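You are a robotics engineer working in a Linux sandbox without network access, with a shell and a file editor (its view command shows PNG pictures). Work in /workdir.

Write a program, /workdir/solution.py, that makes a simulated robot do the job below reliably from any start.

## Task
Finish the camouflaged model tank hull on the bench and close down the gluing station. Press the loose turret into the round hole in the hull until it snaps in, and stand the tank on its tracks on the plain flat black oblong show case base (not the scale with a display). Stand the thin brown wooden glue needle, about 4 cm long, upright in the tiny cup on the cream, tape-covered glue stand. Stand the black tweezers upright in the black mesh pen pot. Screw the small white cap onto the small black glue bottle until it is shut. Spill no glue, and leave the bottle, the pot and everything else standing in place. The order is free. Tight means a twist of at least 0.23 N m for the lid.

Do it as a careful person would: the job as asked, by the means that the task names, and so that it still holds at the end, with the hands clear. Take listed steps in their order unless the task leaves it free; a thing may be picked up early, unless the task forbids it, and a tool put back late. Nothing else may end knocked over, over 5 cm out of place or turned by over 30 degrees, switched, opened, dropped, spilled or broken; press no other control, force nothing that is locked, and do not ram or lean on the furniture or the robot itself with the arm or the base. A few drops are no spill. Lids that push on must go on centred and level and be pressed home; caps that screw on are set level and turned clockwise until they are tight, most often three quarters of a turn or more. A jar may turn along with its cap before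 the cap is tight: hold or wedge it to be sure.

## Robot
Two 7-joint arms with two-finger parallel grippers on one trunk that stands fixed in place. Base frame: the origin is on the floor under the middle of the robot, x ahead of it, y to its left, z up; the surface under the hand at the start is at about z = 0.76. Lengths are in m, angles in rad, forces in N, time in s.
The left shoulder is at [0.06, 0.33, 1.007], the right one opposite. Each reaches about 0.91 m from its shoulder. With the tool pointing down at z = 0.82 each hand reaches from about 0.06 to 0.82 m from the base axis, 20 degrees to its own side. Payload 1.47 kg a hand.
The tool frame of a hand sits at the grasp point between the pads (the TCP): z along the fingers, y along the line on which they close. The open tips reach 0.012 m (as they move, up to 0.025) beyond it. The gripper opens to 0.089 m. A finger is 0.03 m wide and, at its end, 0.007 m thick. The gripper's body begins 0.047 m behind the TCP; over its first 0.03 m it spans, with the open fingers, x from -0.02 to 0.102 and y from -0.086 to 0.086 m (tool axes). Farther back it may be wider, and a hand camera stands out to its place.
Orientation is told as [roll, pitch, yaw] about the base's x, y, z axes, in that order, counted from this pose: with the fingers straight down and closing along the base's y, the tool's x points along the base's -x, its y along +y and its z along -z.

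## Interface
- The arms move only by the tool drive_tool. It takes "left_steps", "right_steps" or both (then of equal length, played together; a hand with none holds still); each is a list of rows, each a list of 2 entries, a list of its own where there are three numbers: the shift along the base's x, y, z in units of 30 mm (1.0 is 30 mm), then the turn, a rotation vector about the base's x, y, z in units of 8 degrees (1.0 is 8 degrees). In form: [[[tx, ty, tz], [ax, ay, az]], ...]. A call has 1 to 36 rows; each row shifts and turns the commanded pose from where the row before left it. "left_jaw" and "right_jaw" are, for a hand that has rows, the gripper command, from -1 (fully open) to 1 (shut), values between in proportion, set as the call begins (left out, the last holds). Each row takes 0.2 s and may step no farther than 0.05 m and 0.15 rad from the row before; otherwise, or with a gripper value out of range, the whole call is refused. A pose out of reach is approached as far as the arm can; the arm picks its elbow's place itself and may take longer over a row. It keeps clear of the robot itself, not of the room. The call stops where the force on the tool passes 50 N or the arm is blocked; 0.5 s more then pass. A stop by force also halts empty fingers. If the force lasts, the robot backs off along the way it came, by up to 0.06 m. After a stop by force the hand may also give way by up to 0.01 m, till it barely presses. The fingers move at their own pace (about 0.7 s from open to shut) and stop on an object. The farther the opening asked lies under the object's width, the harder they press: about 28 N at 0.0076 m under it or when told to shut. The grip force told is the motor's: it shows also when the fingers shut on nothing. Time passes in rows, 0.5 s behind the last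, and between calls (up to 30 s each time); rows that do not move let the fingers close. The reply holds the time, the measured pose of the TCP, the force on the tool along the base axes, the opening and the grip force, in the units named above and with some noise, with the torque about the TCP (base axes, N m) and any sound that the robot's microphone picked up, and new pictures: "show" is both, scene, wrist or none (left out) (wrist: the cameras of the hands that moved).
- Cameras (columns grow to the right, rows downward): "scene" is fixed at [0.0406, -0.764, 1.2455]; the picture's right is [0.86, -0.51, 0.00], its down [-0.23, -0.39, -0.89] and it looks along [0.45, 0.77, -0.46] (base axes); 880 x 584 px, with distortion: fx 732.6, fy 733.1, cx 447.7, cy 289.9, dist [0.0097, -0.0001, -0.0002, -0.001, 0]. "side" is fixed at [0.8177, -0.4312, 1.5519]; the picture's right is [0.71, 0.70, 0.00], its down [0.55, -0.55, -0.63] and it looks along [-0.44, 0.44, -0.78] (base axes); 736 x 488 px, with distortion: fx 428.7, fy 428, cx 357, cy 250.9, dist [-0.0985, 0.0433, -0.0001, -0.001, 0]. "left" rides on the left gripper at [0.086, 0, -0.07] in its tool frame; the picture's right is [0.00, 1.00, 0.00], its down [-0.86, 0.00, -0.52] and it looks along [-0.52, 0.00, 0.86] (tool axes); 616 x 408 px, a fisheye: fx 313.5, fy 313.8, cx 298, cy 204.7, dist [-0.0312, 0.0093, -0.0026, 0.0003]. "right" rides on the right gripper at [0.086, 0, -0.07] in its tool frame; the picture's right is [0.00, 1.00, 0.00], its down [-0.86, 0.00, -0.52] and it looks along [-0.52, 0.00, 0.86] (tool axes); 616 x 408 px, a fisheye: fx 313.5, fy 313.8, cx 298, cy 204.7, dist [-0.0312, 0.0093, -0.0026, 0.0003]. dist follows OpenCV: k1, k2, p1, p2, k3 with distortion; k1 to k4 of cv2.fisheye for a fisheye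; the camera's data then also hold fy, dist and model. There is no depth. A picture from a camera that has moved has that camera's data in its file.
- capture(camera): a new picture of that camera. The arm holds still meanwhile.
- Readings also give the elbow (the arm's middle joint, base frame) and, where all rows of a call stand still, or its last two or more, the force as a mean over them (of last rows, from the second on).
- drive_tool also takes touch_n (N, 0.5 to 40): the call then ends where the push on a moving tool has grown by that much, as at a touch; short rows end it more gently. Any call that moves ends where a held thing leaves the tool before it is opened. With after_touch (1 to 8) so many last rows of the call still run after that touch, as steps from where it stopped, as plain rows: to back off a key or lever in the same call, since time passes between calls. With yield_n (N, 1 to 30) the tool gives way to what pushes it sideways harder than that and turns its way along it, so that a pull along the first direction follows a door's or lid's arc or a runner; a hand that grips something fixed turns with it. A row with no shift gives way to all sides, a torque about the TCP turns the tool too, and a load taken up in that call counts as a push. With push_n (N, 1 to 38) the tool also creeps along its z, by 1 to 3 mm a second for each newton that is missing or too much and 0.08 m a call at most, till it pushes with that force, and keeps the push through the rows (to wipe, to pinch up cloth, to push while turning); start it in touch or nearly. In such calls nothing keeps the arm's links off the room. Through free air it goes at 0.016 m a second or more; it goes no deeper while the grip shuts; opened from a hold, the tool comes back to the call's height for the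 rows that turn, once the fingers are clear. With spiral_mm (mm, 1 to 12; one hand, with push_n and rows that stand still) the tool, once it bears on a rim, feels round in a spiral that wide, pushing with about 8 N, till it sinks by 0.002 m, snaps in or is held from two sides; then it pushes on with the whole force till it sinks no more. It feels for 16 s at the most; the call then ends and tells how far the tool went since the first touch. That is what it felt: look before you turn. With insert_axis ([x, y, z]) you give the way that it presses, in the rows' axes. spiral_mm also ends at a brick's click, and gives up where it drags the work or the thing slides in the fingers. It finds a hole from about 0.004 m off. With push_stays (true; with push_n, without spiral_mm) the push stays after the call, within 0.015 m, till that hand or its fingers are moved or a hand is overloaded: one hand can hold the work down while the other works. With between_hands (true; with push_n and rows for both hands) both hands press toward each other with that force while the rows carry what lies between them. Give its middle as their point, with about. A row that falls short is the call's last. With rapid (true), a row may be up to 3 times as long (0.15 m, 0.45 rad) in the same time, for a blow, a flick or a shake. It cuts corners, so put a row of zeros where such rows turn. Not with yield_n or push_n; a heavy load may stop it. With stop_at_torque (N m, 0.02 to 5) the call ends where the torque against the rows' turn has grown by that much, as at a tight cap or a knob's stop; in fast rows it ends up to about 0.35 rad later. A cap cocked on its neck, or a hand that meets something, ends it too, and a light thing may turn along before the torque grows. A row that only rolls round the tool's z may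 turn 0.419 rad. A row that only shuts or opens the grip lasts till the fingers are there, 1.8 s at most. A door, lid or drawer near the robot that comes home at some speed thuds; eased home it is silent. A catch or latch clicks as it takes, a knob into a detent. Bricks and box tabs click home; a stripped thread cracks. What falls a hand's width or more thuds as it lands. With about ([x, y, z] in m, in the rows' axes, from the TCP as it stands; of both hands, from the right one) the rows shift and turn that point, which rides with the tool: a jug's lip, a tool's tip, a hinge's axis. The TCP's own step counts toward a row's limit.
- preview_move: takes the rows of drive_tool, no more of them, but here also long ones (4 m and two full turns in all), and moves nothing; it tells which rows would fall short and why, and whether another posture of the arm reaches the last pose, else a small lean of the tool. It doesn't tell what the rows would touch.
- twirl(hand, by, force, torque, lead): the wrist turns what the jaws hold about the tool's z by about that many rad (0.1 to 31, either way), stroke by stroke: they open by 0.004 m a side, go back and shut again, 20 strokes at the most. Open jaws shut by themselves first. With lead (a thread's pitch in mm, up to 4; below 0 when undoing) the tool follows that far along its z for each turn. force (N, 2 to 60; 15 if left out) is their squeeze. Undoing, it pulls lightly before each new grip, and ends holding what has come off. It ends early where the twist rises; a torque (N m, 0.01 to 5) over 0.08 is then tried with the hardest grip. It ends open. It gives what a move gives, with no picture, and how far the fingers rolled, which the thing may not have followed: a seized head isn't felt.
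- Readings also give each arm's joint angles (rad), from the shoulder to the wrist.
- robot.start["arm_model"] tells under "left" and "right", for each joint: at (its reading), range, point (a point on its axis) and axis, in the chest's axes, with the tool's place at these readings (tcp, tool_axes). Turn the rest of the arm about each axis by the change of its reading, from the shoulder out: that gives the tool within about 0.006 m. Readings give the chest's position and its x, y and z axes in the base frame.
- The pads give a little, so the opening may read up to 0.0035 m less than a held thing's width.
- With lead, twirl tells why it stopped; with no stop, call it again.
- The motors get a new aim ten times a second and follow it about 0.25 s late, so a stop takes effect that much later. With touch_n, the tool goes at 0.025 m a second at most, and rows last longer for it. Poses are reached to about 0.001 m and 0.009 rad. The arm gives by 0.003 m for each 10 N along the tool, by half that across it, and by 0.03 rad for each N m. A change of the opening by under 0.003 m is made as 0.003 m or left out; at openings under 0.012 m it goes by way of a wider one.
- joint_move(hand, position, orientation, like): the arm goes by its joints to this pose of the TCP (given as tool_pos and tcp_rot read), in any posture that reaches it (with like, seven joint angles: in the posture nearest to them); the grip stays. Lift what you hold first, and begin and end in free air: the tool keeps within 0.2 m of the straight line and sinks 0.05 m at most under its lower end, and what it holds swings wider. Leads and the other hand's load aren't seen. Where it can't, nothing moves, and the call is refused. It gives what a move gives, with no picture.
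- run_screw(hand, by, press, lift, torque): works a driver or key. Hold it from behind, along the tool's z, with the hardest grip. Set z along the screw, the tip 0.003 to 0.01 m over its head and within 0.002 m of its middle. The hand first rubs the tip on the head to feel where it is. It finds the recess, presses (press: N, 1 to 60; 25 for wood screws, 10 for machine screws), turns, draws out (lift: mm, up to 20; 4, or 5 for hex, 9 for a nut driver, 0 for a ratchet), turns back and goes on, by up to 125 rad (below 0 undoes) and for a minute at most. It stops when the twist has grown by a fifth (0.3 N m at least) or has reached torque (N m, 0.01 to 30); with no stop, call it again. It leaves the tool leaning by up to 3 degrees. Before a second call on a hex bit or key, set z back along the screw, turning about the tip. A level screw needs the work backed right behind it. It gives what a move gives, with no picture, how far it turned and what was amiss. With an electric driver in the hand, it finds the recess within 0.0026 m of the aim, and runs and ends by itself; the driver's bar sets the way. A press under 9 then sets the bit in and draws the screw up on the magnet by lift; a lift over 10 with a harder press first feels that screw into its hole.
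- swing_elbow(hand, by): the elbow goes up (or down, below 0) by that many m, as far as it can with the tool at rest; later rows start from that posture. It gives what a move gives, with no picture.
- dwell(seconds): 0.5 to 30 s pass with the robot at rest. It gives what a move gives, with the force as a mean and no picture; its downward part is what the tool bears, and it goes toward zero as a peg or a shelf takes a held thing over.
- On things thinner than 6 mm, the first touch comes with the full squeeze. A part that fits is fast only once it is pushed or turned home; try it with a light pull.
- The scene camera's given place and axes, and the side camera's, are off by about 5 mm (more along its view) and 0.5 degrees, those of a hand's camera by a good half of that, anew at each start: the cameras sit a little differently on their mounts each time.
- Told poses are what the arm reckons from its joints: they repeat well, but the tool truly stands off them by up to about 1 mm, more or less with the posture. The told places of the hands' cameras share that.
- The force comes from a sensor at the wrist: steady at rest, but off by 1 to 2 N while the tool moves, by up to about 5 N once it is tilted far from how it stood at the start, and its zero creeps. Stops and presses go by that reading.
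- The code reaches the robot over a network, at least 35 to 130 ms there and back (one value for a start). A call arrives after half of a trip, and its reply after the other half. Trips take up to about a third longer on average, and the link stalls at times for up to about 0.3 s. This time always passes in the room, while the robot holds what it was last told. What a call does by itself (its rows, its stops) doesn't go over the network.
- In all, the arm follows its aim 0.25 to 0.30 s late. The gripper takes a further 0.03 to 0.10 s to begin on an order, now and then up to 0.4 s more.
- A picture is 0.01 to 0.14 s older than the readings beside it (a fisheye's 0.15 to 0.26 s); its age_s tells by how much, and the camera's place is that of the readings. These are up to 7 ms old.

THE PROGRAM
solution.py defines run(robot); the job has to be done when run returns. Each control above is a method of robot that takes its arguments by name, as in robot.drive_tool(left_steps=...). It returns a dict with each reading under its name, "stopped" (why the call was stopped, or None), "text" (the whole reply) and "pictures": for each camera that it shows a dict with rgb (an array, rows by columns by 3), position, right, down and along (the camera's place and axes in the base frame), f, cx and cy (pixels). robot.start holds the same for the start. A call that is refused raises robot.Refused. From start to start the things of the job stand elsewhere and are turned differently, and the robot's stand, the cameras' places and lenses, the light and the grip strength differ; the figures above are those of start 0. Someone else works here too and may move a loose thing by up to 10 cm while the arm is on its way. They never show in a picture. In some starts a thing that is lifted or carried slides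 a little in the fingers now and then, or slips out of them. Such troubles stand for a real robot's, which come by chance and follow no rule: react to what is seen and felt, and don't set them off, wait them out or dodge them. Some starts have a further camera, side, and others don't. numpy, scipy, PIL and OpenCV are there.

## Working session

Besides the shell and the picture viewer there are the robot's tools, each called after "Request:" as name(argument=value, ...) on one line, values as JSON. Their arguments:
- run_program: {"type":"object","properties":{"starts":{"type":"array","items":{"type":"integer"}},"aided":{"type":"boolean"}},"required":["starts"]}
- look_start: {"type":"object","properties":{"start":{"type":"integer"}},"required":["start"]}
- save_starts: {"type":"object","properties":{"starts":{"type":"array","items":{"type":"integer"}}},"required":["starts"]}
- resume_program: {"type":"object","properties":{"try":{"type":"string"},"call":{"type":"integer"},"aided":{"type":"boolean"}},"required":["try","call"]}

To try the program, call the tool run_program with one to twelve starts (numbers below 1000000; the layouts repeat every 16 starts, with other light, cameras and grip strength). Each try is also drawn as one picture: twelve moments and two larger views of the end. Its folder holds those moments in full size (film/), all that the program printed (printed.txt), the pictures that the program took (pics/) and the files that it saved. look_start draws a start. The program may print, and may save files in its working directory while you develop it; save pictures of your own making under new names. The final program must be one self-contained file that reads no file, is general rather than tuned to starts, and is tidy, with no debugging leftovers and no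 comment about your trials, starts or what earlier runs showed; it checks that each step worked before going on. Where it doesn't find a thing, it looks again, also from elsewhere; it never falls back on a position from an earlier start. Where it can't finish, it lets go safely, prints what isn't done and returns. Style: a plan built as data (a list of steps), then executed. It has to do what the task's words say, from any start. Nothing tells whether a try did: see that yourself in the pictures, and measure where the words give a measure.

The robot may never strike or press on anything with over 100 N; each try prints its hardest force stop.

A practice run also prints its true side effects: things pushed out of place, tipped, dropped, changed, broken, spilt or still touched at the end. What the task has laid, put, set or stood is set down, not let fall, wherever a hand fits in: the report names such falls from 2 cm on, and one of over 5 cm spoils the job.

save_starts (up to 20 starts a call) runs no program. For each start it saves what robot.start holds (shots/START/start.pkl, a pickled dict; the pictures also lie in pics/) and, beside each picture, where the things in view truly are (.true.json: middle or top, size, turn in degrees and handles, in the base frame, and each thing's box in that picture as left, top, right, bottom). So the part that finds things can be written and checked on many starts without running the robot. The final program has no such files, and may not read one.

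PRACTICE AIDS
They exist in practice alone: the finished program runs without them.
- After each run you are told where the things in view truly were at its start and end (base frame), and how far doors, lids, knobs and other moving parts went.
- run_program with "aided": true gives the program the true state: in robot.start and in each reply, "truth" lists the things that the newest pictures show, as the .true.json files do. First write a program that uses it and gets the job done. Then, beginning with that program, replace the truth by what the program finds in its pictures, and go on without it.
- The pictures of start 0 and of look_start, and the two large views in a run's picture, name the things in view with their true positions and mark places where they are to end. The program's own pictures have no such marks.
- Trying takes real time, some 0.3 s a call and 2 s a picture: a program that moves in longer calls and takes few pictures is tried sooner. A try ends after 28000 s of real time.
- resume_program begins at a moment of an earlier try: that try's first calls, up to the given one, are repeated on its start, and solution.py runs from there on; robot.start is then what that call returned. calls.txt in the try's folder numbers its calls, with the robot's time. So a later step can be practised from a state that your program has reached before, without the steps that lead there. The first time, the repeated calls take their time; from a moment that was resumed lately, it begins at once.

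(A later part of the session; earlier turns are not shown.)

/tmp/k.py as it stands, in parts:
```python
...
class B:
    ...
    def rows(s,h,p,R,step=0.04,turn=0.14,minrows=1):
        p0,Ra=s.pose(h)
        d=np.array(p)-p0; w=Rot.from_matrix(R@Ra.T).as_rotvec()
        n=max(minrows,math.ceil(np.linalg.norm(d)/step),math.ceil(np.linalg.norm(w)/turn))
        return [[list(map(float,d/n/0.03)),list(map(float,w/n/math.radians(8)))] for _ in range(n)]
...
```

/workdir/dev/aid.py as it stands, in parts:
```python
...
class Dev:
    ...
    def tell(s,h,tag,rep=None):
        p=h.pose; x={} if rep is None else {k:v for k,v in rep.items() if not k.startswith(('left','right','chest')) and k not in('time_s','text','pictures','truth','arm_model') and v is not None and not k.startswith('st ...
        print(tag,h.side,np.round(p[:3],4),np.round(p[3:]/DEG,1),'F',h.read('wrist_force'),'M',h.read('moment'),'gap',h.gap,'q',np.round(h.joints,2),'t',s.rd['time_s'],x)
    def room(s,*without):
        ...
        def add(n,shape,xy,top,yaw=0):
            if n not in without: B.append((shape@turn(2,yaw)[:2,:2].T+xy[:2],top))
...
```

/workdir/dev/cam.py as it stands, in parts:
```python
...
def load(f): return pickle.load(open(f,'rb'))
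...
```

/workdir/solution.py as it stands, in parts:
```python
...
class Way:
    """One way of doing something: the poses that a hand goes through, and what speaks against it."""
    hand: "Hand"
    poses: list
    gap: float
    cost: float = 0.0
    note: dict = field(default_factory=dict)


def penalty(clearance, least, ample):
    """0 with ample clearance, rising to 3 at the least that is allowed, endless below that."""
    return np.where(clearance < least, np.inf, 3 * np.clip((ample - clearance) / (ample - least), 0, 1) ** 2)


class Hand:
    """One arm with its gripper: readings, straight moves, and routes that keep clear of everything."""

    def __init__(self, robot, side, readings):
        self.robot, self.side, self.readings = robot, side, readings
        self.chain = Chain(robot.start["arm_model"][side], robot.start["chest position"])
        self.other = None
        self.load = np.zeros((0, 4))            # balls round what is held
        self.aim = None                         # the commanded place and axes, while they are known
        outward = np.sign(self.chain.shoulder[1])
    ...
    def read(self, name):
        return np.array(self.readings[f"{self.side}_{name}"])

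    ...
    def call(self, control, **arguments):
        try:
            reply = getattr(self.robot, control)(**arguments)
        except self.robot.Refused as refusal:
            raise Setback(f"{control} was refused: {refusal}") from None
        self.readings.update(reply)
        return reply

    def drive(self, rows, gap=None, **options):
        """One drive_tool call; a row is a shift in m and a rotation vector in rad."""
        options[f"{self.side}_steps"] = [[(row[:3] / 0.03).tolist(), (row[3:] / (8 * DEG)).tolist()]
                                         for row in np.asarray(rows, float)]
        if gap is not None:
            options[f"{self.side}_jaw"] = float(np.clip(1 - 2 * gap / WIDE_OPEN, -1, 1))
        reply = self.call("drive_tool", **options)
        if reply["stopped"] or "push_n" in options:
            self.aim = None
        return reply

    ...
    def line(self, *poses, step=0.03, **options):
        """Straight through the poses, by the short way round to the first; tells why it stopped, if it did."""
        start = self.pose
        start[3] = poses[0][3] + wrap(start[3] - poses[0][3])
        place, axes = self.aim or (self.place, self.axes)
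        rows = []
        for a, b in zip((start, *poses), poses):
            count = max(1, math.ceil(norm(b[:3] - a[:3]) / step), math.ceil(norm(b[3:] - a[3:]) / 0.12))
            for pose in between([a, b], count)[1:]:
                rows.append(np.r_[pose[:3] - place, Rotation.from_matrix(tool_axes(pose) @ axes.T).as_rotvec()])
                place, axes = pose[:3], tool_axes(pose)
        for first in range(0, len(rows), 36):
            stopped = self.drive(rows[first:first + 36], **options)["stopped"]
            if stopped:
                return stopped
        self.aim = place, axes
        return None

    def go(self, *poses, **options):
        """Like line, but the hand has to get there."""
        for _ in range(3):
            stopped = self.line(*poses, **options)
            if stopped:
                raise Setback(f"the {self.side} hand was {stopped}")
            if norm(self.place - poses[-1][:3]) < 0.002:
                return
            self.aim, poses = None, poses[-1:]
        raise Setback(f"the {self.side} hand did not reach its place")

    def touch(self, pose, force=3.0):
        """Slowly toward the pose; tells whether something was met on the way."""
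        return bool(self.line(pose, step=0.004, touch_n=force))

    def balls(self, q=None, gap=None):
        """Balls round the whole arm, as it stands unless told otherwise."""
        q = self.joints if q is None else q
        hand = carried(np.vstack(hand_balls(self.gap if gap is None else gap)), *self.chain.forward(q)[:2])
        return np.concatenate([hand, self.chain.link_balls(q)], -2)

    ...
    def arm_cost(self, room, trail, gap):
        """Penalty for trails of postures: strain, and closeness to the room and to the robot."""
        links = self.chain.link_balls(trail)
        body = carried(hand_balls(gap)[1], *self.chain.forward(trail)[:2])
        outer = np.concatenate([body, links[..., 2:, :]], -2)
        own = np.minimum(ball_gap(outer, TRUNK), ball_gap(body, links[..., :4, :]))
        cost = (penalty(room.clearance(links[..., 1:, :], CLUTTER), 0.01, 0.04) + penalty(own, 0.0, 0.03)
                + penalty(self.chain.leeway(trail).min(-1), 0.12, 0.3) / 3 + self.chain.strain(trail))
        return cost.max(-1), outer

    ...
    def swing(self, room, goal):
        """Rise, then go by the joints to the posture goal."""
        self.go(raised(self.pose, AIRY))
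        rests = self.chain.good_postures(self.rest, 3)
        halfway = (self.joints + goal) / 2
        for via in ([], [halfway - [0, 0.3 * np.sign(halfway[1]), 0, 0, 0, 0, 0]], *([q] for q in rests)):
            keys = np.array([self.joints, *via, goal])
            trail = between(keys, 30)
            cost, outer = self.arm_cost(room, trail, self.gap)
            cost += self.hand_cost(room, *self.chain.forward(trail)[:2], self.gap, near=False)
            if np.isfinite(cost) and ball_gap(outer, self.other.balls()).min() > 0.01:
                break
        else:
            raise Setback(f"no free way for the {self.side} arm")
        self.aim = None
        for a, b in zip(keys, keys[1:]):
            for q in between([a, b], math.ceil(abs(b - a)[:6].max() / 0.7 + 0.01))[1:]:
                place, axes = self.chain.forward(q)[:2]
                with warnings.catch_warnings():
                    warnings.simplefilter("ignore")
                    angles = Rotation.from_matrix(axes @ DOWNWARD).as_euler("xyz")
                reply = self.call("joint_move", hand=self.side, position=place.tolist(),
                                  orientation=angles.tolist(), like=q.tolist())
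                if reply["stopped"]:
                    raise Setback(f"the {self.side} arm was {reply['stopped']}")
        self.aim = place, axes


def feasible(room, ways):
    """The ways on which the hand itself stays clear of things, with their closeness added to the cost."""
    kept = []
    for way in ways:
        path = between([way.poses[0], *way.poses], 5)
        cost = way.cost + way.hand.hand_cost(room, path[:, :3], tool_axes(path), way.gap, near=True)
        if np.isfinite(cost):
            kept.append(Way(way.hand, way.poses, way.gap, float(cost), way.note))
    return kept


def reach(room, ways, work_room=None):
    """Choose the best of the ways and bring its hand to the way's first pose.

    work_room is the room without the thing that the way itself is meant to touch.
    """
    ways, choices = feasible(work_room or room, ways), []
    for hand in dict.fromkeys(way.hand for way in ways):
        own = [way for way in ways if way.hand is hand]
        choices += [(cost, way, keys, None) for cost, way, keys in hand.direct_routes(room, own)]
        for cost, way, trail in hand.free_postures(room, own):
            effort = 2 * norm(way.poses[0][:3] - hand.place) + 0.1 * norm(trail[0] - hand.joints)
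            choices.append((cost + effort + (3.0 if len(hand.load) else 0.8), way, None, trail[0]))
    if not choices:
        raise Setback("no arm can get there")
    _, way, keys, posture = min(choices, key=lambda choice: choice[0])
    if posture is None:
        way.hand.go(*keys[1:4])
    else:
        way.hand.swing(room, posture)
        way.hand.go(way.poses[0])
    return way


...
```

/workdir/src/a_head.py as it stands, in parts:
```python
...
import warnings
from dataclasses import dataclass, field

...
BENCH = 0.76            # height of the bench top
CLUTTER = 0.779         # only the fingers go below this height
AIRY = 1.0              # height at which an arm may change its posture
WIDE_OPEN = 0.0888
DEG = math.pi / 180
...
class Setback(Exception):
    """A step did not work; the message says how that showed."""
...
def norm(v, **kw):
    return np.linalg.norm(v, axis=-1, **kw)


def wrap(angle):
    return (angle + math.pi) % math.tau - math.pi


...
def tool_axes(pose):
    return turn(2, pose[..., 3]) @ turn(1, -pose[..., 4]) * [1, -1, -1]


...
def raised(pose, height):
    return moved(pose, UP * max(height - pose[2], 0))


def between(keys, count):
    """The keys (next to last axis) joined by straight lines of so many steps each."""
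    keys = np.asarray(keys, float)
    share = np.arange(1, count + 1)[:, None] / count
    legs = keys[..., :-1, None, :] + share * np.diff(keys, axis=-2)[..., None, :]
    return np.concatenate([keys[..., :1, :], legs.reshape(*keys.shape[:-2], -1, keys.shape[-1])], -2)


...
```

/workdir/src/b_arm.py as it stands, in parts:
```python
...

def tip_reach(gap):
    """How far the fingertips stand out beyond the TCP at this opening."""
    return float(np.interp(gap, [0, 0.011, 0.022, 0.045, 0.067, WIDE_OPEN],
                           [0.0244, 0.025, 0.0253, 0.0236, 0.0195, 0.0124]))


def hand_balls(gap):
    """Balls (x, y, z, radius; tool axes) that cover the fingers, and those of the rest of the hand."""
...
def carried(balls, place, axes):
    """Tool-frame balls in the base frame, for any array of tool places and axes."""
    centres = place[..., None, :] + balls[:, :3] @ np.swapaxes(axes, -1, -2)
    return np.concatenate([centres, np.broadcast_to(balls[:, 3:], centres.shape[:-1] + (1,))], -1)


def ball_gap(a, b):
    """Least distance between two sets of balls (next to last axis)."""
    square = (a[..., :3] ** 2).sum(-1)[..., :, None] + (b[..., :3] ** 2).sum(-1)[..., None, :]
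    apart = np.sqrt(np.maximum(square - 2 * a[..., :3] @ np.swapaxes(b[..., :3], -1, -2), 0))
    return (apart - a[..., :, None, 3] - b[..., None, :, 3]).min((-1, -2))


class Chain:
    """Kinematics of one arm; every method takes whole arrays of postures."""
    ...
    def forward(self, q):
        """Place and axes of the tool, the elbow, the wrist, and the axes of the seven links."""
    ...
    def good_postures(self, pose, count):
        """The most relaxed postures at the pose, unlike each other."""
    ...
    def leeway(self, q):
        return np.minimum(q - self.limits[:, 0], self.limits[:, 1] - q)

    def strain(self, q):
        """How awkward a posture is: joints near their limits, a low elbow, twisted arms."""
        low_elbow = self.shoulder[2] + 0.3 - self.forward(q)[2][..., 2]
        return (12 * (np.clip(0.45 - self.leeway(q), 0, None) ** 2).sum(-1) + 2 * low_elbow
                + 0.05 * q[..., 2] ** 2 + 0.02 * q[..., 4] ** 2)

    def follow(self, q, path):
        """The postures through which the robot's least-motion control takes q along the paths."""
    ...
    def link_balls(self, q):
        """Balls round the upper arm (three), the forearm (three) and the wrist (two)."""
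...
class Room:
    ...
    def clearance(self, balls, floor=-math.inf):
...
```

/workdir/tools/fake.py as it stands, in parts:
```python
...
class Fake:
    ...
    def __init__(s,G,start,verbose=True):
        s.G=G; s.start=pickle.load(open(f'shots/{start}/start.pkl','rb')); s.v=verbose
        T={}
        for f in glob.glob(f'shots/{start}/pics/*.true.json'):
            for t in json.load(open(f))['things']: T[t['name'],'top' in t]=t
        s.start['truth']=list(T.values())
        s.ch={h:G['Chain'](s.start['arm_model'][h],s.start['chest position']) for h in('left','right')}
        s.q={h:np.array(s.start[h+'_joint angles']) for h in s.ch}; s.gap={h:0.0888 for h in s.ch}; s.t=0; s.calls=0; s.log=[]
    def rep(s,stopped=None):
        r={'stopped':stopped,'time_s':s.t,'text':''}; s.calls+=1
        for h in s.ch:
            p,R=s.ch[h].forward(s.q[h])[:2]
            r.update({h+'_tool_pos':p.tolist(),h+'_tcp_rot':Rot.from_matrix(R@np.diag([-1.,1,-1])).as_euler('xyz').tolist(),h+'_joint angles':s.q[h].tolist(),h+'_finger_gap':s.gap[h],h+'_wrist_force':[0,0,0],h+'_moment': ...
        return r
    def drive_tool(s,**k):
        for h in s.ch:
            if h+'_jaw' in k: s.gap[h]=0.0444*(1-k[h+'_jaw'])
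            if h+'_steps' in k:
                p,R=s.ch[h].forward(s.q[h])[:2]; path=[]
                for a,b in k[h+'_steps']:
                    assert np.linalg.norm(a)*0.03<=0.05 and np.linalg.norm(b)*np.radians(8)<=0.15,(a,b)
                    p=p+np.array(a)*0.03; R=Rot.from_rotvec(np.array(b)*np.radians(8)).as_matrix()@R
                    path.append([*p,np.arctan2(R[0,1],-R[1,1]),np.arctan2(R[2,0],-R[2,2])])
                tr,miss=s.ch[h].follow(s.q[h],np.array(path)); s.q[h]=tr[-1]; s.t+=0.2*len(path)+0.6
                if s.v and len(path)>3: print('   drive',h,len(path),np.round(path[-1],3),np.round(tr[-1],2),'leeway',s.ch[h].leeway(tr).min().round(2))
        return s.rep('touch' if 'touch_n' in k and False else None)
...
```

```bash
cd /workdir && grep -h "turret\|hull" runs/00[4-9]*/printed.txt runs/01[01]*/printed.txt | cut -c1-220 | head -30; cat dev/e7.py dev/e8.py | head -60; cat dev/e13.py; python - <<'E'
import pickle,glob
names={}
for f in glob.glob('runs/*/*.pkl'):
    try: d=pickle.load(open(f,'rb'))
    except Exception as e: continue
    if isinstance(d,dict) and 'state' in d:
        for t in d['state'].get('truth') or []: names.setdefault(t['name']+('' if 'centre' in t else '^'),t)
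for k,v in names.items(): print(k,{a:b for a,b in v.items() if a in('centre','top','size','yaw','foot_top_z')})
E
```

```text
{'name': 'model turret', 'centre': [0.584, 0.266, 0.773], 'size': [0.036, 0.105, 0.018], 'yaw': -86.0, 'tilt': 1, 'foot_top_z': [0.764, 0.782]}
{'name': 'model turret', 'centre': [0.584, 0.265, 0.919], 'size': [0.036, 0.105, 0.018], 'yaw': -86.0, 'tilt': 0, 'foot_top_z': [0.911, 0.928]}
{'name': 'model turret', 'centre': [0.584, 0.265, 0.919], 'size': [0.036, 0.105, 0.018], 'yaw': -86.0, 'tilt': 0, 'foot_top_z': [0.91, 0.928]}
{'name': 'model turret', 'centre': [0.584, 0.265, 0.919], 'size': [0.036, 0.105, 0.018], 'yaw': -86.0, 'tilt': 0, 'foot_top_z': [0.91, 0.928]}
{'name': 'model turret', 'centre': [0.583, 0.265, 0.919], 'size': [0.036, 0.105, 0.018], 'yaw': -86.0, 'tilt': 0, 'foot_top_z': [0.91, 0.928]}
{'name': 'model turret', 'centre': [0.583, 0.265, 0.919], 'size': [0.036, 0.105, 0.018], 'yaw': -86.0, 'tilt': 0, 'foot_top_z': [0.91, 0.928]}
{'name': 'model turret', 'centre': [0.341, 0.08, 0.874], 'size': [0.036, 0.105, 0.018], 'yaw': -103.0, 'tilt': 0, 'foot_top_z': [0.865, 0.883]}
{'name': 'model turret', 'centre': [0.441, 0.179, 1.082], 'size': [0.036, 0.105, 0.018], 'yaw': -86.0, 'tilt': 45, 'foot_top_z': [1.062, 1.103]}
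{'name': 'model turret', 'centre': [0.442, 0.125, 1.075], 'size': [0.036, 0.105, 0.018], 'yaw': -80.0, 'tilt': 75, 'foot_top_z': [1.053, 1.097]}
{'name': 'model turret', 'centre': [0.442, 0.112, 1.041], 'size': [0.036, 0.105, 0.018], 'yaw': -87.0, 'tilt': 40, 'foot_top_z': [1.022, 1.06]}
{'name': 'model turret', 'centre': [0.442, 0.126, 1.055], 'size': [0.036, 0.105, 0.018], 'yaw': -87.0, 'tilt': 5, 'foot_top_z': [1.044, 1.066]}
     {'name': 'model turret', 'centre': [0.34, 0.082, 0.798], 'size': [0.036, 0.105, 0.018], 'yaw': -104.0, 'tilt': 3, 'foot_top_z': [0.787, 0.809]} {'name': 'model tank hull', 'centre': [0.368, 0.074, 0.771], 'size': [0
     {'name': 'model turret', 'centre': [0.34, 0.082, 0.787], 'size': [0.036, 0.105, 0.018], 'yaw': -103.0, 'tilt': 3, 'foot_top_z': [0.776, 0.798]} {'name': 'model tank hull', 'centre': [0.369, 0.075, 0.771], 'size': [0
     {'name': 'model turret', 'centre': [0.342, 0.084, 0.786], 'size': [0.036, 0.105, 0.018], 'yaw': -103.0, 'tilt': 2, 'foot_top_z': [0.775, 0.797]} {'name': 'model tank hull', 'centre': [0.371, 0.077, 0.771], 'size': [
     {'name': 'model turret', 'centre': [0.343, 0.083, 0.785], 'size': [0.036, 0.105, 0.018], 'yaw': -103.0, 'tilt': 2, 'foot_top_z': [0.774, 0.796]} {'name': 'model tank hull', 'centre': [0.372, 0.075, 0.771], 'size': [
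     {'name': 'model turret', 'centre': [0.339, 0.085, 0.787], 'size': [0.036, 0.105, 0.018], 'yaw': -103.0, 'tilt': 2, 'foot_top_z': [0.776, 0.798]} {'name': 'model tank hull', 'centre': [0.368, 0.077, 0.773], 'size': [
     {'name': 'model turret', 'centre': [0.34, 0.084, 0.787], 'size': [0.036, 0.105, 0.018], 'yaw': -103.0, 'tilt': 2, 'foot_top_z': [0.776, 0.797]} {'name': 'model tank hull', 'centre': [0.369, 0.077, 0.773], 'size': [0
     {'name': 'model turret', 'centre': [0.341, 0.085, 0.784], 'size': [0.036, 0.105, 0.018], 'yaw': -104.0, 'tilt': 0, 'foot_top_z': [0.775, 0.793]} {'name': 'model tank hull', 'centre': [0.37, 0.077, 0.771], 'size': [0
def look_R(campos,target,up=(0,0,1)):
    a=np.array(target,float)-campos; a/=np.linalg.norm(a); r=np.cross(a,up); r/=np.linalg.norm(r); d=np.cross(a,r)
    M=np.array([[0,1,0],[-0.857,0,-0.516],[-0.516,0,0.857]]).T
    R=np.stack([r,d,a],1)@M.T; U,_,V=np.linalg.svd(R); R=U@V
    return np.array(campos)-R@[0.086,0,-0.07],R
def run(robot):
    b=B(robot); h='left'
    print(list(robot.start))
    b.move(h,[0.47,0.2,1.1],ori(0,0,-45))
    p,R=look_R(np.array([0.45,-0.03,1.06]),[0.45,0.095,1.0]); 
    b.up(robot.joint_move(hand='right',position=[0.45,0.0741-0.02,1.0078-0.02],orientation=list(map(float,R2rpy(look_R(np.array([0.45,-0.01,1.08]),[0.45,0.095,1.04])[1]))),like=[0.47,0.28,-0.07,2.29,2.01,1.53,-2.61]))
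    b.shot('right','under'); b.shot('left','x'); print(truth(b,'model turret'))
    b.move(h,[0.47,0.15,1.08],ori(0,0,-75)); b.shot('right','under'); b.shot('left','x'); print(truth(b,'model turret'))
    b.move(h,[0.47,0.13,1.06],ori(0,0,-40)); b.shot('right','under'); b.shot('left','x'); print(truth(b,'model turret'))
    b.move(h,[0.47,0.13,1.08],ori(0,0,-5)); b.shot('right','under'); b.shot('left','x'); print(truth(b,'model turret'))
def run(robot):
    b=B(robot); h='left'
    def tr():
        b.shot(h,'x'); print('    ',truth(b,'model turret'),truth(b,'model tank hull'))
    R=ori(-16); a=-R[:,0]
    hole=np.array([0.368,0.074,0])-0.003*a
    g=hole+0.002*a+[0,0.002,0]
    b.move(h,g+[0,0,0.825],R); tr()
    rep=b.move(h,g+[0,0,0.80],R,step=0.003,touch_n=3); tell(b,h,'touch',rep); tr()
    rep=b.still(h,2,push_n=10,spiral_mm=4); tell(b,h,'spiral',rep); print(rep['text']); tr()
    rep=b.still(h,8,push_n=25); tell(b,h,'push',rep); print(rep['text']); tr()
    rep=b.move(h,b.pose(h)[0]+[0,0,0.015],step=0.003); tell(b,h,'lift',rep); tr()
    rep=b.move(h,b.pose(h)[0]-[0,0,0.02],step=0.003,touch_n=3); tell(b,h,'down',rep); tr()
    b.still(h,1,jaw(0.05)); b.move(h,b.pose(h)[0]+[0,0,0.06]); tr()
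def trial(d,h,tilt,pre,x,off=0.01125,gap=0.0135,dy=0.0,stress=True):
    d.shot(h.side,'npre'); n=d.at('glue needle'); yaw=(d.T['glue needle']['yaw']+90)*DEG
    if n[2]<0.755 or abs(wrap(yaw))>0.5: print('lost',n); return False
    grip=level(n,BENCH)-compass(yaw)*off+[0,dy,0]
    t=tilt*DEG; corner=np.array([x,0,0.0252])
    p=pose_for(grip,yaw,t,corner)
    p[2]=BENCH+0.0148*abs(math.sin(t))+0.0252*math.cos(t)
    h.go(raised(h.pose,0.82)); h.go(moved(p,UP*0.03)); h.set_gap(gap); h.go(moved(p,UP*0.006))
    h.touch(moved(p,-UP*0.004),2.5); d.tell(h,f'--- {tilt} {pre} {x} touch {p[2]:.4f}')
    q=moved(h.pose,-UP*pre); h.line(q); d.tell(h,'pressed')
    h.set_gap(0); d.tell(h,'shut')
    if h.gap<0.002: h.set_gap(gap); h.aim=None; h.line(moved(p,UP*0.03)); h.line(moved(p,UP*0.03)); return True
    h.aim=None; up=moved(p,UP*0.04); h.go(up); d.shot(h.side,f'nlift{tilt}'); d.show('glue needle')
    for i in range(4 if stress else 0):
        s=h.line(up+[0.05,0,0.02,0.3,-1.0],up+[0,0.02,0,-0.1,-0.4],up)
        if norm(h.pose-up)>0.02: print(h.readings['text']); h.aim=None
        rep=h.call('dwell',seconds=2); d.shot(h.side,f'nhold{tilt}'); print(rep['time_s'],h.gap,s,rep.get('heard'),end=''); d.show('glue needle')
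        if h.gap<0.001: return False
    h.go(moved(p,UP*0.001)); h.set_gap(gap); return True
def run(robot):
    d=Dev(robot); h=d.R
    for a in TRIALS:
        if not trial(d,h,*a): return
model tank hull {'centre': [0.368, 0.074, 0.771], 'size': [0.05, 0.104, 0.022], 'yaw': -106.0, 'foot_top_z': [0.76, 0.782]}
case^ {'top': [0.316, 0.19, 0.772], 'size': [0.068, 0.158], 'yaw': -86.0}
glue needle {'centre': [0.273, 0.125, 0.762], 'size': [0.004, 0.003, 0.035], 'yaw': -90.0, 'foot_top_z': [0.76, 0.763]}
glue cup^ {'top': [0.331, -0.041, 0.779], 'size': [0.01, 0.01], 'yaw': -90.0}
black tweezers {'centre': [0.264, -0.289, 0.764], 'size': [0.14, 0.004, 0.009], 'yaw': -65.0, 'foot_top_z': [0.76, 0.769]}
pen pot^ {'top': [0.62, -0.237, 0.764], 'size': [0.055, 0.055], 'yaw': 113.0}
lens glue bottle {'centre': [0.664, -0.089, 0.796], 'size': [0.027, 0.027, 0.073], 'yaw': 116.0, 'foot_top_z': [0.76, 0.833]}
show case {'centre': [0.316, 0.19, 0.766], 'size': [0.08, 0.17, 0.012], 'yaw': -86.0, 'foot_top_z': [0.76, 0.772]}
taped glue stand {'centre': [0.327, -0.039, 0.779], 'size': [0.079, 0.04, 0.038], 'yaw': -97.0, 'foot_top_z': [0.76, 0.798]}
model stowage box {'centre': [0.405, 0.03, 0.761], 'size': [0.008, 0.004, 0.003], 'yaw': 20.0, 'foot_top_z': [0.76, 0.763]}
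rolled tape scrap {'centre': [0.362, -0.034, 0.762], 'size': [0.02, 0.004, 0.004], 'yaw': 7.0, 'foot_top_z': [0.76, 0.764]}
model road wheel {'centre': [0.376, -0.027, 0.762], 'size': [0.009, 0.009, 0.004], 'yaw': -69.0, 'foot_top_z': [0.76, 0.764]}
foil snippet {'centre': [0.416, 0.008, 0.76]}
model hatch {'centre': [0.377, -0.051, 0.765], 'size': [0.007, 0.007, 0.002], 'yaw': 40.0, 'foot_top_z': [0.764, 0.766]}
black tweezers leaf {'centre': [0.264, -0.28, 0.764]}
clear backing film {'centre': [0.288, -0.196, 0.76]}
used foil sheet {'centre': [0.36, -0.212, 0.76]}
holographic foil sheet {'centre': [0.345, -0.141, 0.76]}
curing box power switch {'centre': [0.495, -0.365, 0.866]}
lid {'centre': [0.48, -0.22, 0.768], 'size': [0.018, 0.018, 0.016], 'yaw': -90.0, 'foot_top_z': [0.76, 0.776]}
pen pot {'centre': [0.62, -0.237, 0.809], 'size': [0.08, 0.08, 0.098], 'yaw': 113.0, 'foot_top_z': [0.76, 0.858]}
magnifying glass {'centre': [0.56, -0.025, 0.769], 'size': [0.19, 0.083, 0.018], 'yaw': -78.0, 'foot_top_z': [0.76, 0.778]}
foil offcut {'centre': [0.458, 0.001, 0.76]}
nearly empty bag of model parts {'centre': [0.325, 0.354, 0.765]}
dusting brush {'centre': [0.462, 0.345, 0.765], 'size': [0.225, 0.009, 0.01], 'yaw': -86.0, 'foot_top_z': [0.76, 0.77]}
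curing box start button {'centre': [0.495, -0.49, 0.867]}
curing box drawer {'centre': [0.499, -0.43, 0.782]}
curing box {'centre': [0.55, -0.43, 0.812], 'size': [0.19, 0.19, 0.105], 'yaw': -90.0, 'foot_top_z': [0.76, 0.865]}
small parts tin {'centre': [0.38, -0.066, 0.769], 'size': [0.056, 0.056, 0.018], 'yaw': -90.0, 'foot_top_z': [0.76, 0.778]}
model turret {'centre': [0.585, 0.267, 0.773], 'size': [0.036, 0.105, 0.018], 'yaw': -89.0, 'foot_top_z': [0.764, 0.782]}
grey turret tray {'centre': [0.585, 0.215, 0.768], 'size': [0.17, 0.135, 0.016], 'yaw': -90.0, 'foot_top_z': [0.76, 0.776]}
masking tape {'centre': [0.595, 0.385, 0.772], 'size': [0.112, 0.112, 0.025], 'yaw': -70.0, 'foot_top_z': [0.76, 0.785]}
zero button {'centre': [0.632, 0.49, 0.807]}
tally counter {'centre': [0.628, 0.51, 0.782], 'size': [0.07, 0.055, 0.045], 'yaw': -90.0, 'foot_top_z': [0.76, 0.805]}
count button {'centre': [0.632, 0.525, 0.807]}
inspection card {'centre': [0.49, 0.52, 0.76], 'size': [0.09, 0.06, 0.0], 'yaw': -97.0, 'foot_top_z': [0.76, 0.76]}
```

```bash
cd /workdir && cp src/c_hand.py dev/old_c_hand.py && cat > src/c_hand.py <<'E'

# --------------------------------------------------------------------------------------- motion

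DOWNWARD = np.diag([-1.0, 1.0, -1.0])       # tool axes at roll, pitch and yaw 0
TRUNK = np.array([(0.06, y, z, 0.065) for y in (0.33, -0.33) for z in (0.78, 0.86, 0.94)]
                 + [(-0.1, 0, z, 0.04) for z in np.arange(0.8, 1.6, 0.06)])
NO_LOAD = np.zeros((0, 4))
HEADROOM = 0.012                            # least clearance of the fingers and their load in flight
FLIGHT_LEVELS = [0.82, 0.835, 0.85, 0.88, 0.92, 0.97, 1.03, 1.1]


@dataclass
class Way:
    """One way of doing something: the poses that a hand goes through, and what speaks against it."""
    hand: "Hand"
    poses: list
    gap: float
    cost: float = 0.0


@dataclass
class Route:
    """How a hand gets to a way: along straight legs or, with none, by its joints to the start of the trail."""
    cost: float
    way: Way
    legs: list
    trail: np.ndarray


def penalty(clearance, least, ample):
    """0 with ample clearance, rising to 3 at the least that is allowed, endless below that."""
    return np.where(clearance < least, np.inf, 3 * np.clip((ample - clearance) / (ample - least), 0, 1) ** 2)


def crowding(arms, other):
    """Penalty for how close an arm, in any array of postures, comes to the other; both are given as balls."""
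    cost = penalty(np.minimum(ball_gap(arms[..., LINKS, :], other), ball_gap(arms, other[LINKS])), 0.04, 0.08)
    close = norm(arms[..., 0, :3] - other[0, :3]) < 0.35
    near = arms[close]
    bodies = np.minimum(ball_gap(near[:, BODY], other[:LINKS.start]), ball_gap(near[:, FINGERS], other[BODY]))
    cost[close] += penalty(bodies, 0.004, 0.03) + penalty(ball_gap(near[:, FINGERS], other[FINGERS]), 0.0, 0.005)
    return cost


def flight_cost(room, place, axes, gap, load):
    """Penalty for how close a hand and its load come to things at these places in the air."""
    fingers, body = hand_balls(gap)
    ends = room.clearance(carried(np.vstack([fingers, load]), place, axes), CLUTTER)
    return (penalty(room.clearance(carried(body, place, axes), CLUTTER), 0.005, 0.03)
            + np.where(ends < HEADROOM, np.inf, 0))


class Hand:
    """One arm with its gripper: readings, straight moves, and routes that keep clear of everything."""

    def __init__(self, robot, side, readings):
        self.robot, self.side, self.readings = robot, side, readings
        self.chain = Chain(robot.start["arm_model"][side], robot.start["chest position"])
        self.other = None
        self.hold = None                        # what the hand has picked up
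        self.aim = None                         # the commanded place and axes, while they are known
        self.rest = np.array([0.3, math.copysign(0.44, self.chain.shoulder[1]), 1.12])

    def read(self, name):
        return np.array(self.readings[f"{self.side}_{name}"])

    place = property(lambda self: self.read("tool_pos"))
    axes = property(lambda self: Rotation.from_euler("xyz", self.read("tcp_rot")).as_matrix() @ DOWNWARD)
    joints = property(lambda self: self.read("joint angles"))
    gap = property(lambda self: float(self.read("finger_gap")))
    load = property(lambda self: self.hold.balls if self.hold else NO_LOAD)

    @property
    def pose(self):
        axes = self.axes
        return np.r_[self.place, math.atan2(axes[0, 1], -axes[1, 1]), math.atan2(axes[2, 0], -axes[2, 2])]

    def call(self, control, **arguments):
        try:
            reply = getattr(self.robot, control)(**arguments)
        except self.robot.Refused as refusal:
            raise Setback(f"{control} was refused: {refusal}") from None
        self.readings.update(reply)
        return reply

    def drive(self, rows, gap=None, **options):
        """One drive_tool call; a row is a shift in m and a rotation vector in rad."""
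        options[f"{self.side}_steps"] = [[(row[:3] / 0.03).tolist(), (row[3:] / (8 * DEG)).tolist()]
                                         for row in np.asarray(rows, float)]
        if gap is not None:
            options[f"{self.side}_jaw"] = float(np.clip(1 - 2 * gap / WIDE_OPEN, -1, 1))
        aim, self.aim = self.aim, None
        reply = self.call("drive_tool", **options)
        if self.hold and self.gap < self.hold.width / 2:
            raise Setback(f"the {self.hold.name} slipped out of the fingers")
        if gap is not None and not reply["stopped"]:
            self.aim = aim
        return reply

    def set_gap(self, gap):
        self.drive(np.zeros((1, 6)), gap)

    def line(self, *poses, step=0.03, **options):
        """Straight through the poses, by the short way round to the first; tells why it stopped, if it did."""
        if not self.aim:
            self.aim = self.commanded()
        start = self.pose
        start[3] = poses[0][3] + wrap(start[3] - poses[0][3])
        (place, axes), rows = self.aim, []
        for a, b in zip((start, *poses), poses):
            count = max(math.ceil(norm(b[:3] - a[:3]) / step), math.ceil(norm(b[3:] - a[3:]) / 0.12))
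            if rows and count:
                rows.append(np.zeros(6))        # the arm would cut the corner otherwise
            for pose in between([a, b], count)[1:] if count else ():
                rows.append(np.r_[pose[:3] - place, Rotation.from_matrix(tool_axes(pose) @ axes.T).as_rotvec()])
                place, axes = pose[:3], tool_axes(pose)
        for first in range(0, len(rows), 36):
            reply = self.drive(rows[first:first + 36], **options)
            if reply["stopped"]:
                return reply["stopped"]
            if any("out of reach" in key for key in reply):
                raise Setback(f"the {self.side} arm was at the end of its reach")
        self.aim = place, axes
        return None

    def commanded(self):
        return self.place, self.axes

    def go(self, *poses, **options):
        """Like line, but the hand has to get there."""
        for _ in range(3):
            stopped = self.line(*poses, **options)
            if stopped and "left the tool" not in stopped:
                raise Setback(f"the {self.side} hand was {stopped}")
            if not stopped:
                if norm(self.place - poses[-1][:3]) < 0.002 and abs(self.axes - tool_axes(poses[-1])).max() < 0.03:
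                    return
                self.aim, poses = None, poses[-1:]
        raise Setback(f"the {self.side} hand did not reach its place")

    def touch(self, pose, force=3.0):
        """Slowly toward the pose; tells whether something was met on the way."""
        return bool(self.line(pose, step=0.004, touch_n=force))

    def balls(self, q=None, gap=None):
        """Balls round the whole arm, as it stands unless told otherwise."""
        q = self.joints if q is None else q
        hand = carried(np.vstack(hand_balls(self.gap if gap is None else gap)), *self.chain.forward(q)[:2])
        return np.concatenate([hand, self.chain.link_balls(q)], -2)

    def arm_cost(self, room, trails, gap):
        """Penalty for trails of postures: strain, and closeness to the room and to the robot."""
        balls = self.balls(trails, gap)
        body, links = balls[..., BODY, :], balls[..., LINKS, :]
        own = np.minimum(ball_gap(np.concatenate([balls[..., :LINKS.start:3, :], links[..., 2:, :]], -2), TRUNK),
                         ball_gap(body, links[..., :4, :]))
        cost = (penalty(room.clearance(links[..., 1:, :], CLUTTER), 0.01, 0.04) + penalty(own, 0.0, 0.03)
                + penalty(self.chain.leeway(trails).min(-1), 0.12, 0.3) / 3 + self.chain.strain(trails))
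        return (cost + crowding(balls, self.other.balls()))[..., 3:].max(-1)

    def rated(self, room, routes, postures, keys):
        """The routes that the arm can follow from the postures through the keys, with that cost added."""
        if not routes:
            return []
        trails, miss = self.chain.follow(np.array(postures), between(keys, 12))
        costs = np.where(miss < 0.004, self.arm_cost(room, trails, max(route.way.gap for route in routes)), np.inf)
        return [Route(route.cost + cost, route.way, route.legs, trail)
                for route, cost, trail in zip(routes, costs, trails) if np.isfinite(cost)]

    def direct_routes(self, room, ways, here, q, gap, load):
        """Routes up, across and down from the pose here, which leave the posture to the robot."""
        routes, keys, haste = [], [], 2 if len(load) else 1
        for way in ways:
            first = way.poses[0]
            short = wrap(first[3] - here[3])
            for swing in (short, short - math.copysign(math.tau, short))[:1 + (abs(short) > 0.6)]:
                poses = np.add(way.poses, [0, 0, 0, here[3] + swing - first[3], 0])
                heights = np.unique(np.maximum(FLIGHT_LEVELS, min(here[2], first[2])))
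                legs = np.array([[here, raised(here, z), raised(poses[0], z), poses[0]] for z in heights])
                paths = between(legs[:, 1:], 14)
                cost = flight_cost(room, paths[..., :3], tool_axes(paths), gap, load).max(-1)
                cost += haste * (2 * norm(np.diff(legs[..., :3], axis=1)).sum(1) + 0.15 * abs(swing))
                if np.isfinite(cost.min()):
                    routes.append(Route(way.cost + cost.min(), way, list(legs[cost.argmin(), 1:]), None))
                    keys.append([*legs[cost.argmin()], *poses[1:]])
        return self.rated(room, routes, [q] * len(routes), keys)

    def joint_routes(self, room, ways):
        """Routes by the joints to a fresh posture high above each way's first pose."""
        routes, postures, keys = [], [], []
        for way in ways:
            above = raised(way.poses[0], AIRY + len(self.load) * 0.008)
            for q in self.chain.good_postures(above, 4):
                effort = 2 * norm(above[:3] - self.place) + 0.1 * norm(q - self.joints) + (6 if self.hold else 0.8)
                routes.append(Route(way.cost + effort, way, [], None))
                postures.append(q)
                keys.append([above, *way.poses])
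        return self.rated(room, routes, postures, keys)

    def swing_keys(self, room, start, goal):
        """Postures through which the joints can go from start to goal, or None."""
        halfway = (start + goal) / 2
        rests = self.chain.good_postures(np.r_[self.rest, 0, 0], 3)
        for via in ([], [halfway - [0, 0.3 * np.sign(halfway[1]), 0, 0, 0, 0, 0]], *([q] for q in rests)):
            keys = np.array([start, *via, goal])
            trail = between(keys, 30)
            flight = flight_cost(room, *self.chain.forward(trail)[:2], self.gap, self.load).max()
            if np.isfinite(flight + self.arm_cost(room, trail, self.gap)):
                return keys
        return None

    def move_joints(self, goal, depth=0):
        """Go by the joints to the posture, in halves where the robot finds no way."""
        place, axes = self.chain.forward(goal)[:2]
        with warnings.catch_warnings():
            warnings.simplefilter("ignore")     # any of the angles will do where they aren't unique
            angles = Rotation.from_matrix(axes @ DOWNWARD).as_euler("xyz")
        try:
            reply = self.call("joint_move", hand=self.side, position=place.tolist(),
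                              orientation=angles.tolist(), like=goal.tolist())
        except Setback:
            if depth == 2:
                raise
            self.move_joints((self.joints + goal) / 2, depth + 1)
            return self.move_joints(goal, depth + 1)
        self.aim = None
        if reply["stopped"]:
            raise Setback(f"the {self.side} arm was {reply['stopped']}")

    def travel(self, room, route):
        """Go along the route to the first pose of its way; tells whether the joints had a free way."""
        if route.legs:
            self.go(*route.legs)
            return True
        self.go(raised(self.pose, AIRY + len(self.load) * 0.008))
        keys = self.swing_keys(room, self.joints, route.trail[0])
        if keys is None:
            return False
        for a, b in zip(keys, keys[1:]):
            for q in between([a, b], math.ceil(abs(b - a)[:6].max() / 0.7 + 0.01))[1:]:
                self.move_joints(q)
        self.go(route.way.poses[0])
        return True


def cleared(room, ways, gap, load):
    """The ways with their first pose raised as far as it takes to fly there."""
    kept = []
    for way in ways:
        firsts = np.add(way.poses[0], np.outer(np.arange(0, 0.2, 0.005), [0, 0, 1, 0, 0]))
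        cost = flight_cost(room, firsts[:, :3], tool_axes(firsts), gap, load) + 0.06 * np.arange(len(firsts))
        if np.isfinite(cost.min()):
            kept.append(replace(way, poses=[firsts[cost.argmin()], *way.poses[1:]], cost=way.cost + 0.06 * cost.argmin()))
    return kept


def feasible(room, ways):
    """The ways on which the hand itself stays clear of things, with their closeness added to the cost."""
    kept = []
    for way in ways:
        path = between([way.poses[0], *way.poses], 5)
        fingers, body = (carried(balls, path[:, :3], tool_axes(path)) for balls in hand_balls(way.gap))
        cost = (penalty(room.clearance(body, BENCH), 0.003, 0.02) + penalty(room.clearance(fingers), 0.0, 0.008)).max()
        if np.isfinite(cost):
            kept.append(replace(way, cost=way.cost + float(cost)))
    return kept


def plan_routes(room, work_room, ways, then=None):
    """Routes to the ways, the best first.

    work_room is the room without what the ways are meant to touch.  then tells, for a route, the
    cost of what has to follow it.
    """
    routes = []
    for hand in dict.fromkeys(way.hand for way in ways):
        own = feasible(work_room, cleared(room, [way for way in ways if way.hand is hand], hand.gap, hand.load))
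        routes += hand.direct_routes(room, own, hand.pose, hand.joints, hand.gap, hand.load)
        routes += hand.joint_routes(room, own)
    routes.sort(key=lambda route: route.cost)
    if then:
        whole, least = [], math.inf
        for route in routes[:150]:
            if whole and route.cost + least - 0.5 > whole[0].cost:
                break
            more = then(route)
            if np.isfinite(more):
                least = min(least, more)
                whole = sorted(whole + [replace(route, cost=route.cost + more)], key=lambda route: route.cost)
        routes = whole
    if not routes:
        raise Setback("no arm can get there")
    return routes


def reach(room, work_room, ways, then=None):
    """Bring a hand to the first pose of the best of the ways, and return that way."""
    for route in plan_routes(room, work_room, ways, then)[:12]:
        if route.way.hand.travel(room, route):
            return route.way
    raise Setback("the arm has no free way")
E
python - <<'E'
import re
s=open('/workdir/src/a_head.py').read()
s=s.replace('from dataclasses import dataclass, field','from dataclasses import dataclass, replace')
open('/workdir/src/a_head.py','w').write(s)
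s=open('/workdir/src/b_arm.py').read()
s=s.replace('''def tip_reach(gap):''','''FINGERS, BODY, LINKS = slice(0, 46), slice(46, 66), slice(66, 74)     # the balls round a whole arm


def tip_reach(gap):''')
open('/workdir/src/b_arm.py','w').write(s)
s=open('/workdir/src/c_hand.py').read()
s=s.replace('''        if not self.aim:
            self.aim = self.commanded()
''','').replace('(place, axes), rows = self.aim, []','(place, axes), rows = self.aim or (self.place, self.axes), []').replace('''    def commanded(self):
        return self.place, self.axes

''','')
open('/workdir/src/c_hand.py','w').write(s)
E
head -8 src/b_arm.py
```

```text
# ------------------------------------------------------------------------------ arms and the room

FINGERS, BODY, LINKS = slice(0, 46), slice(46, 66), slice(66, 74)     # the balls round a whole arm


def tip_reach(gap):
    """How far the fingertips stand out beyond the TCP at this opening."""
```

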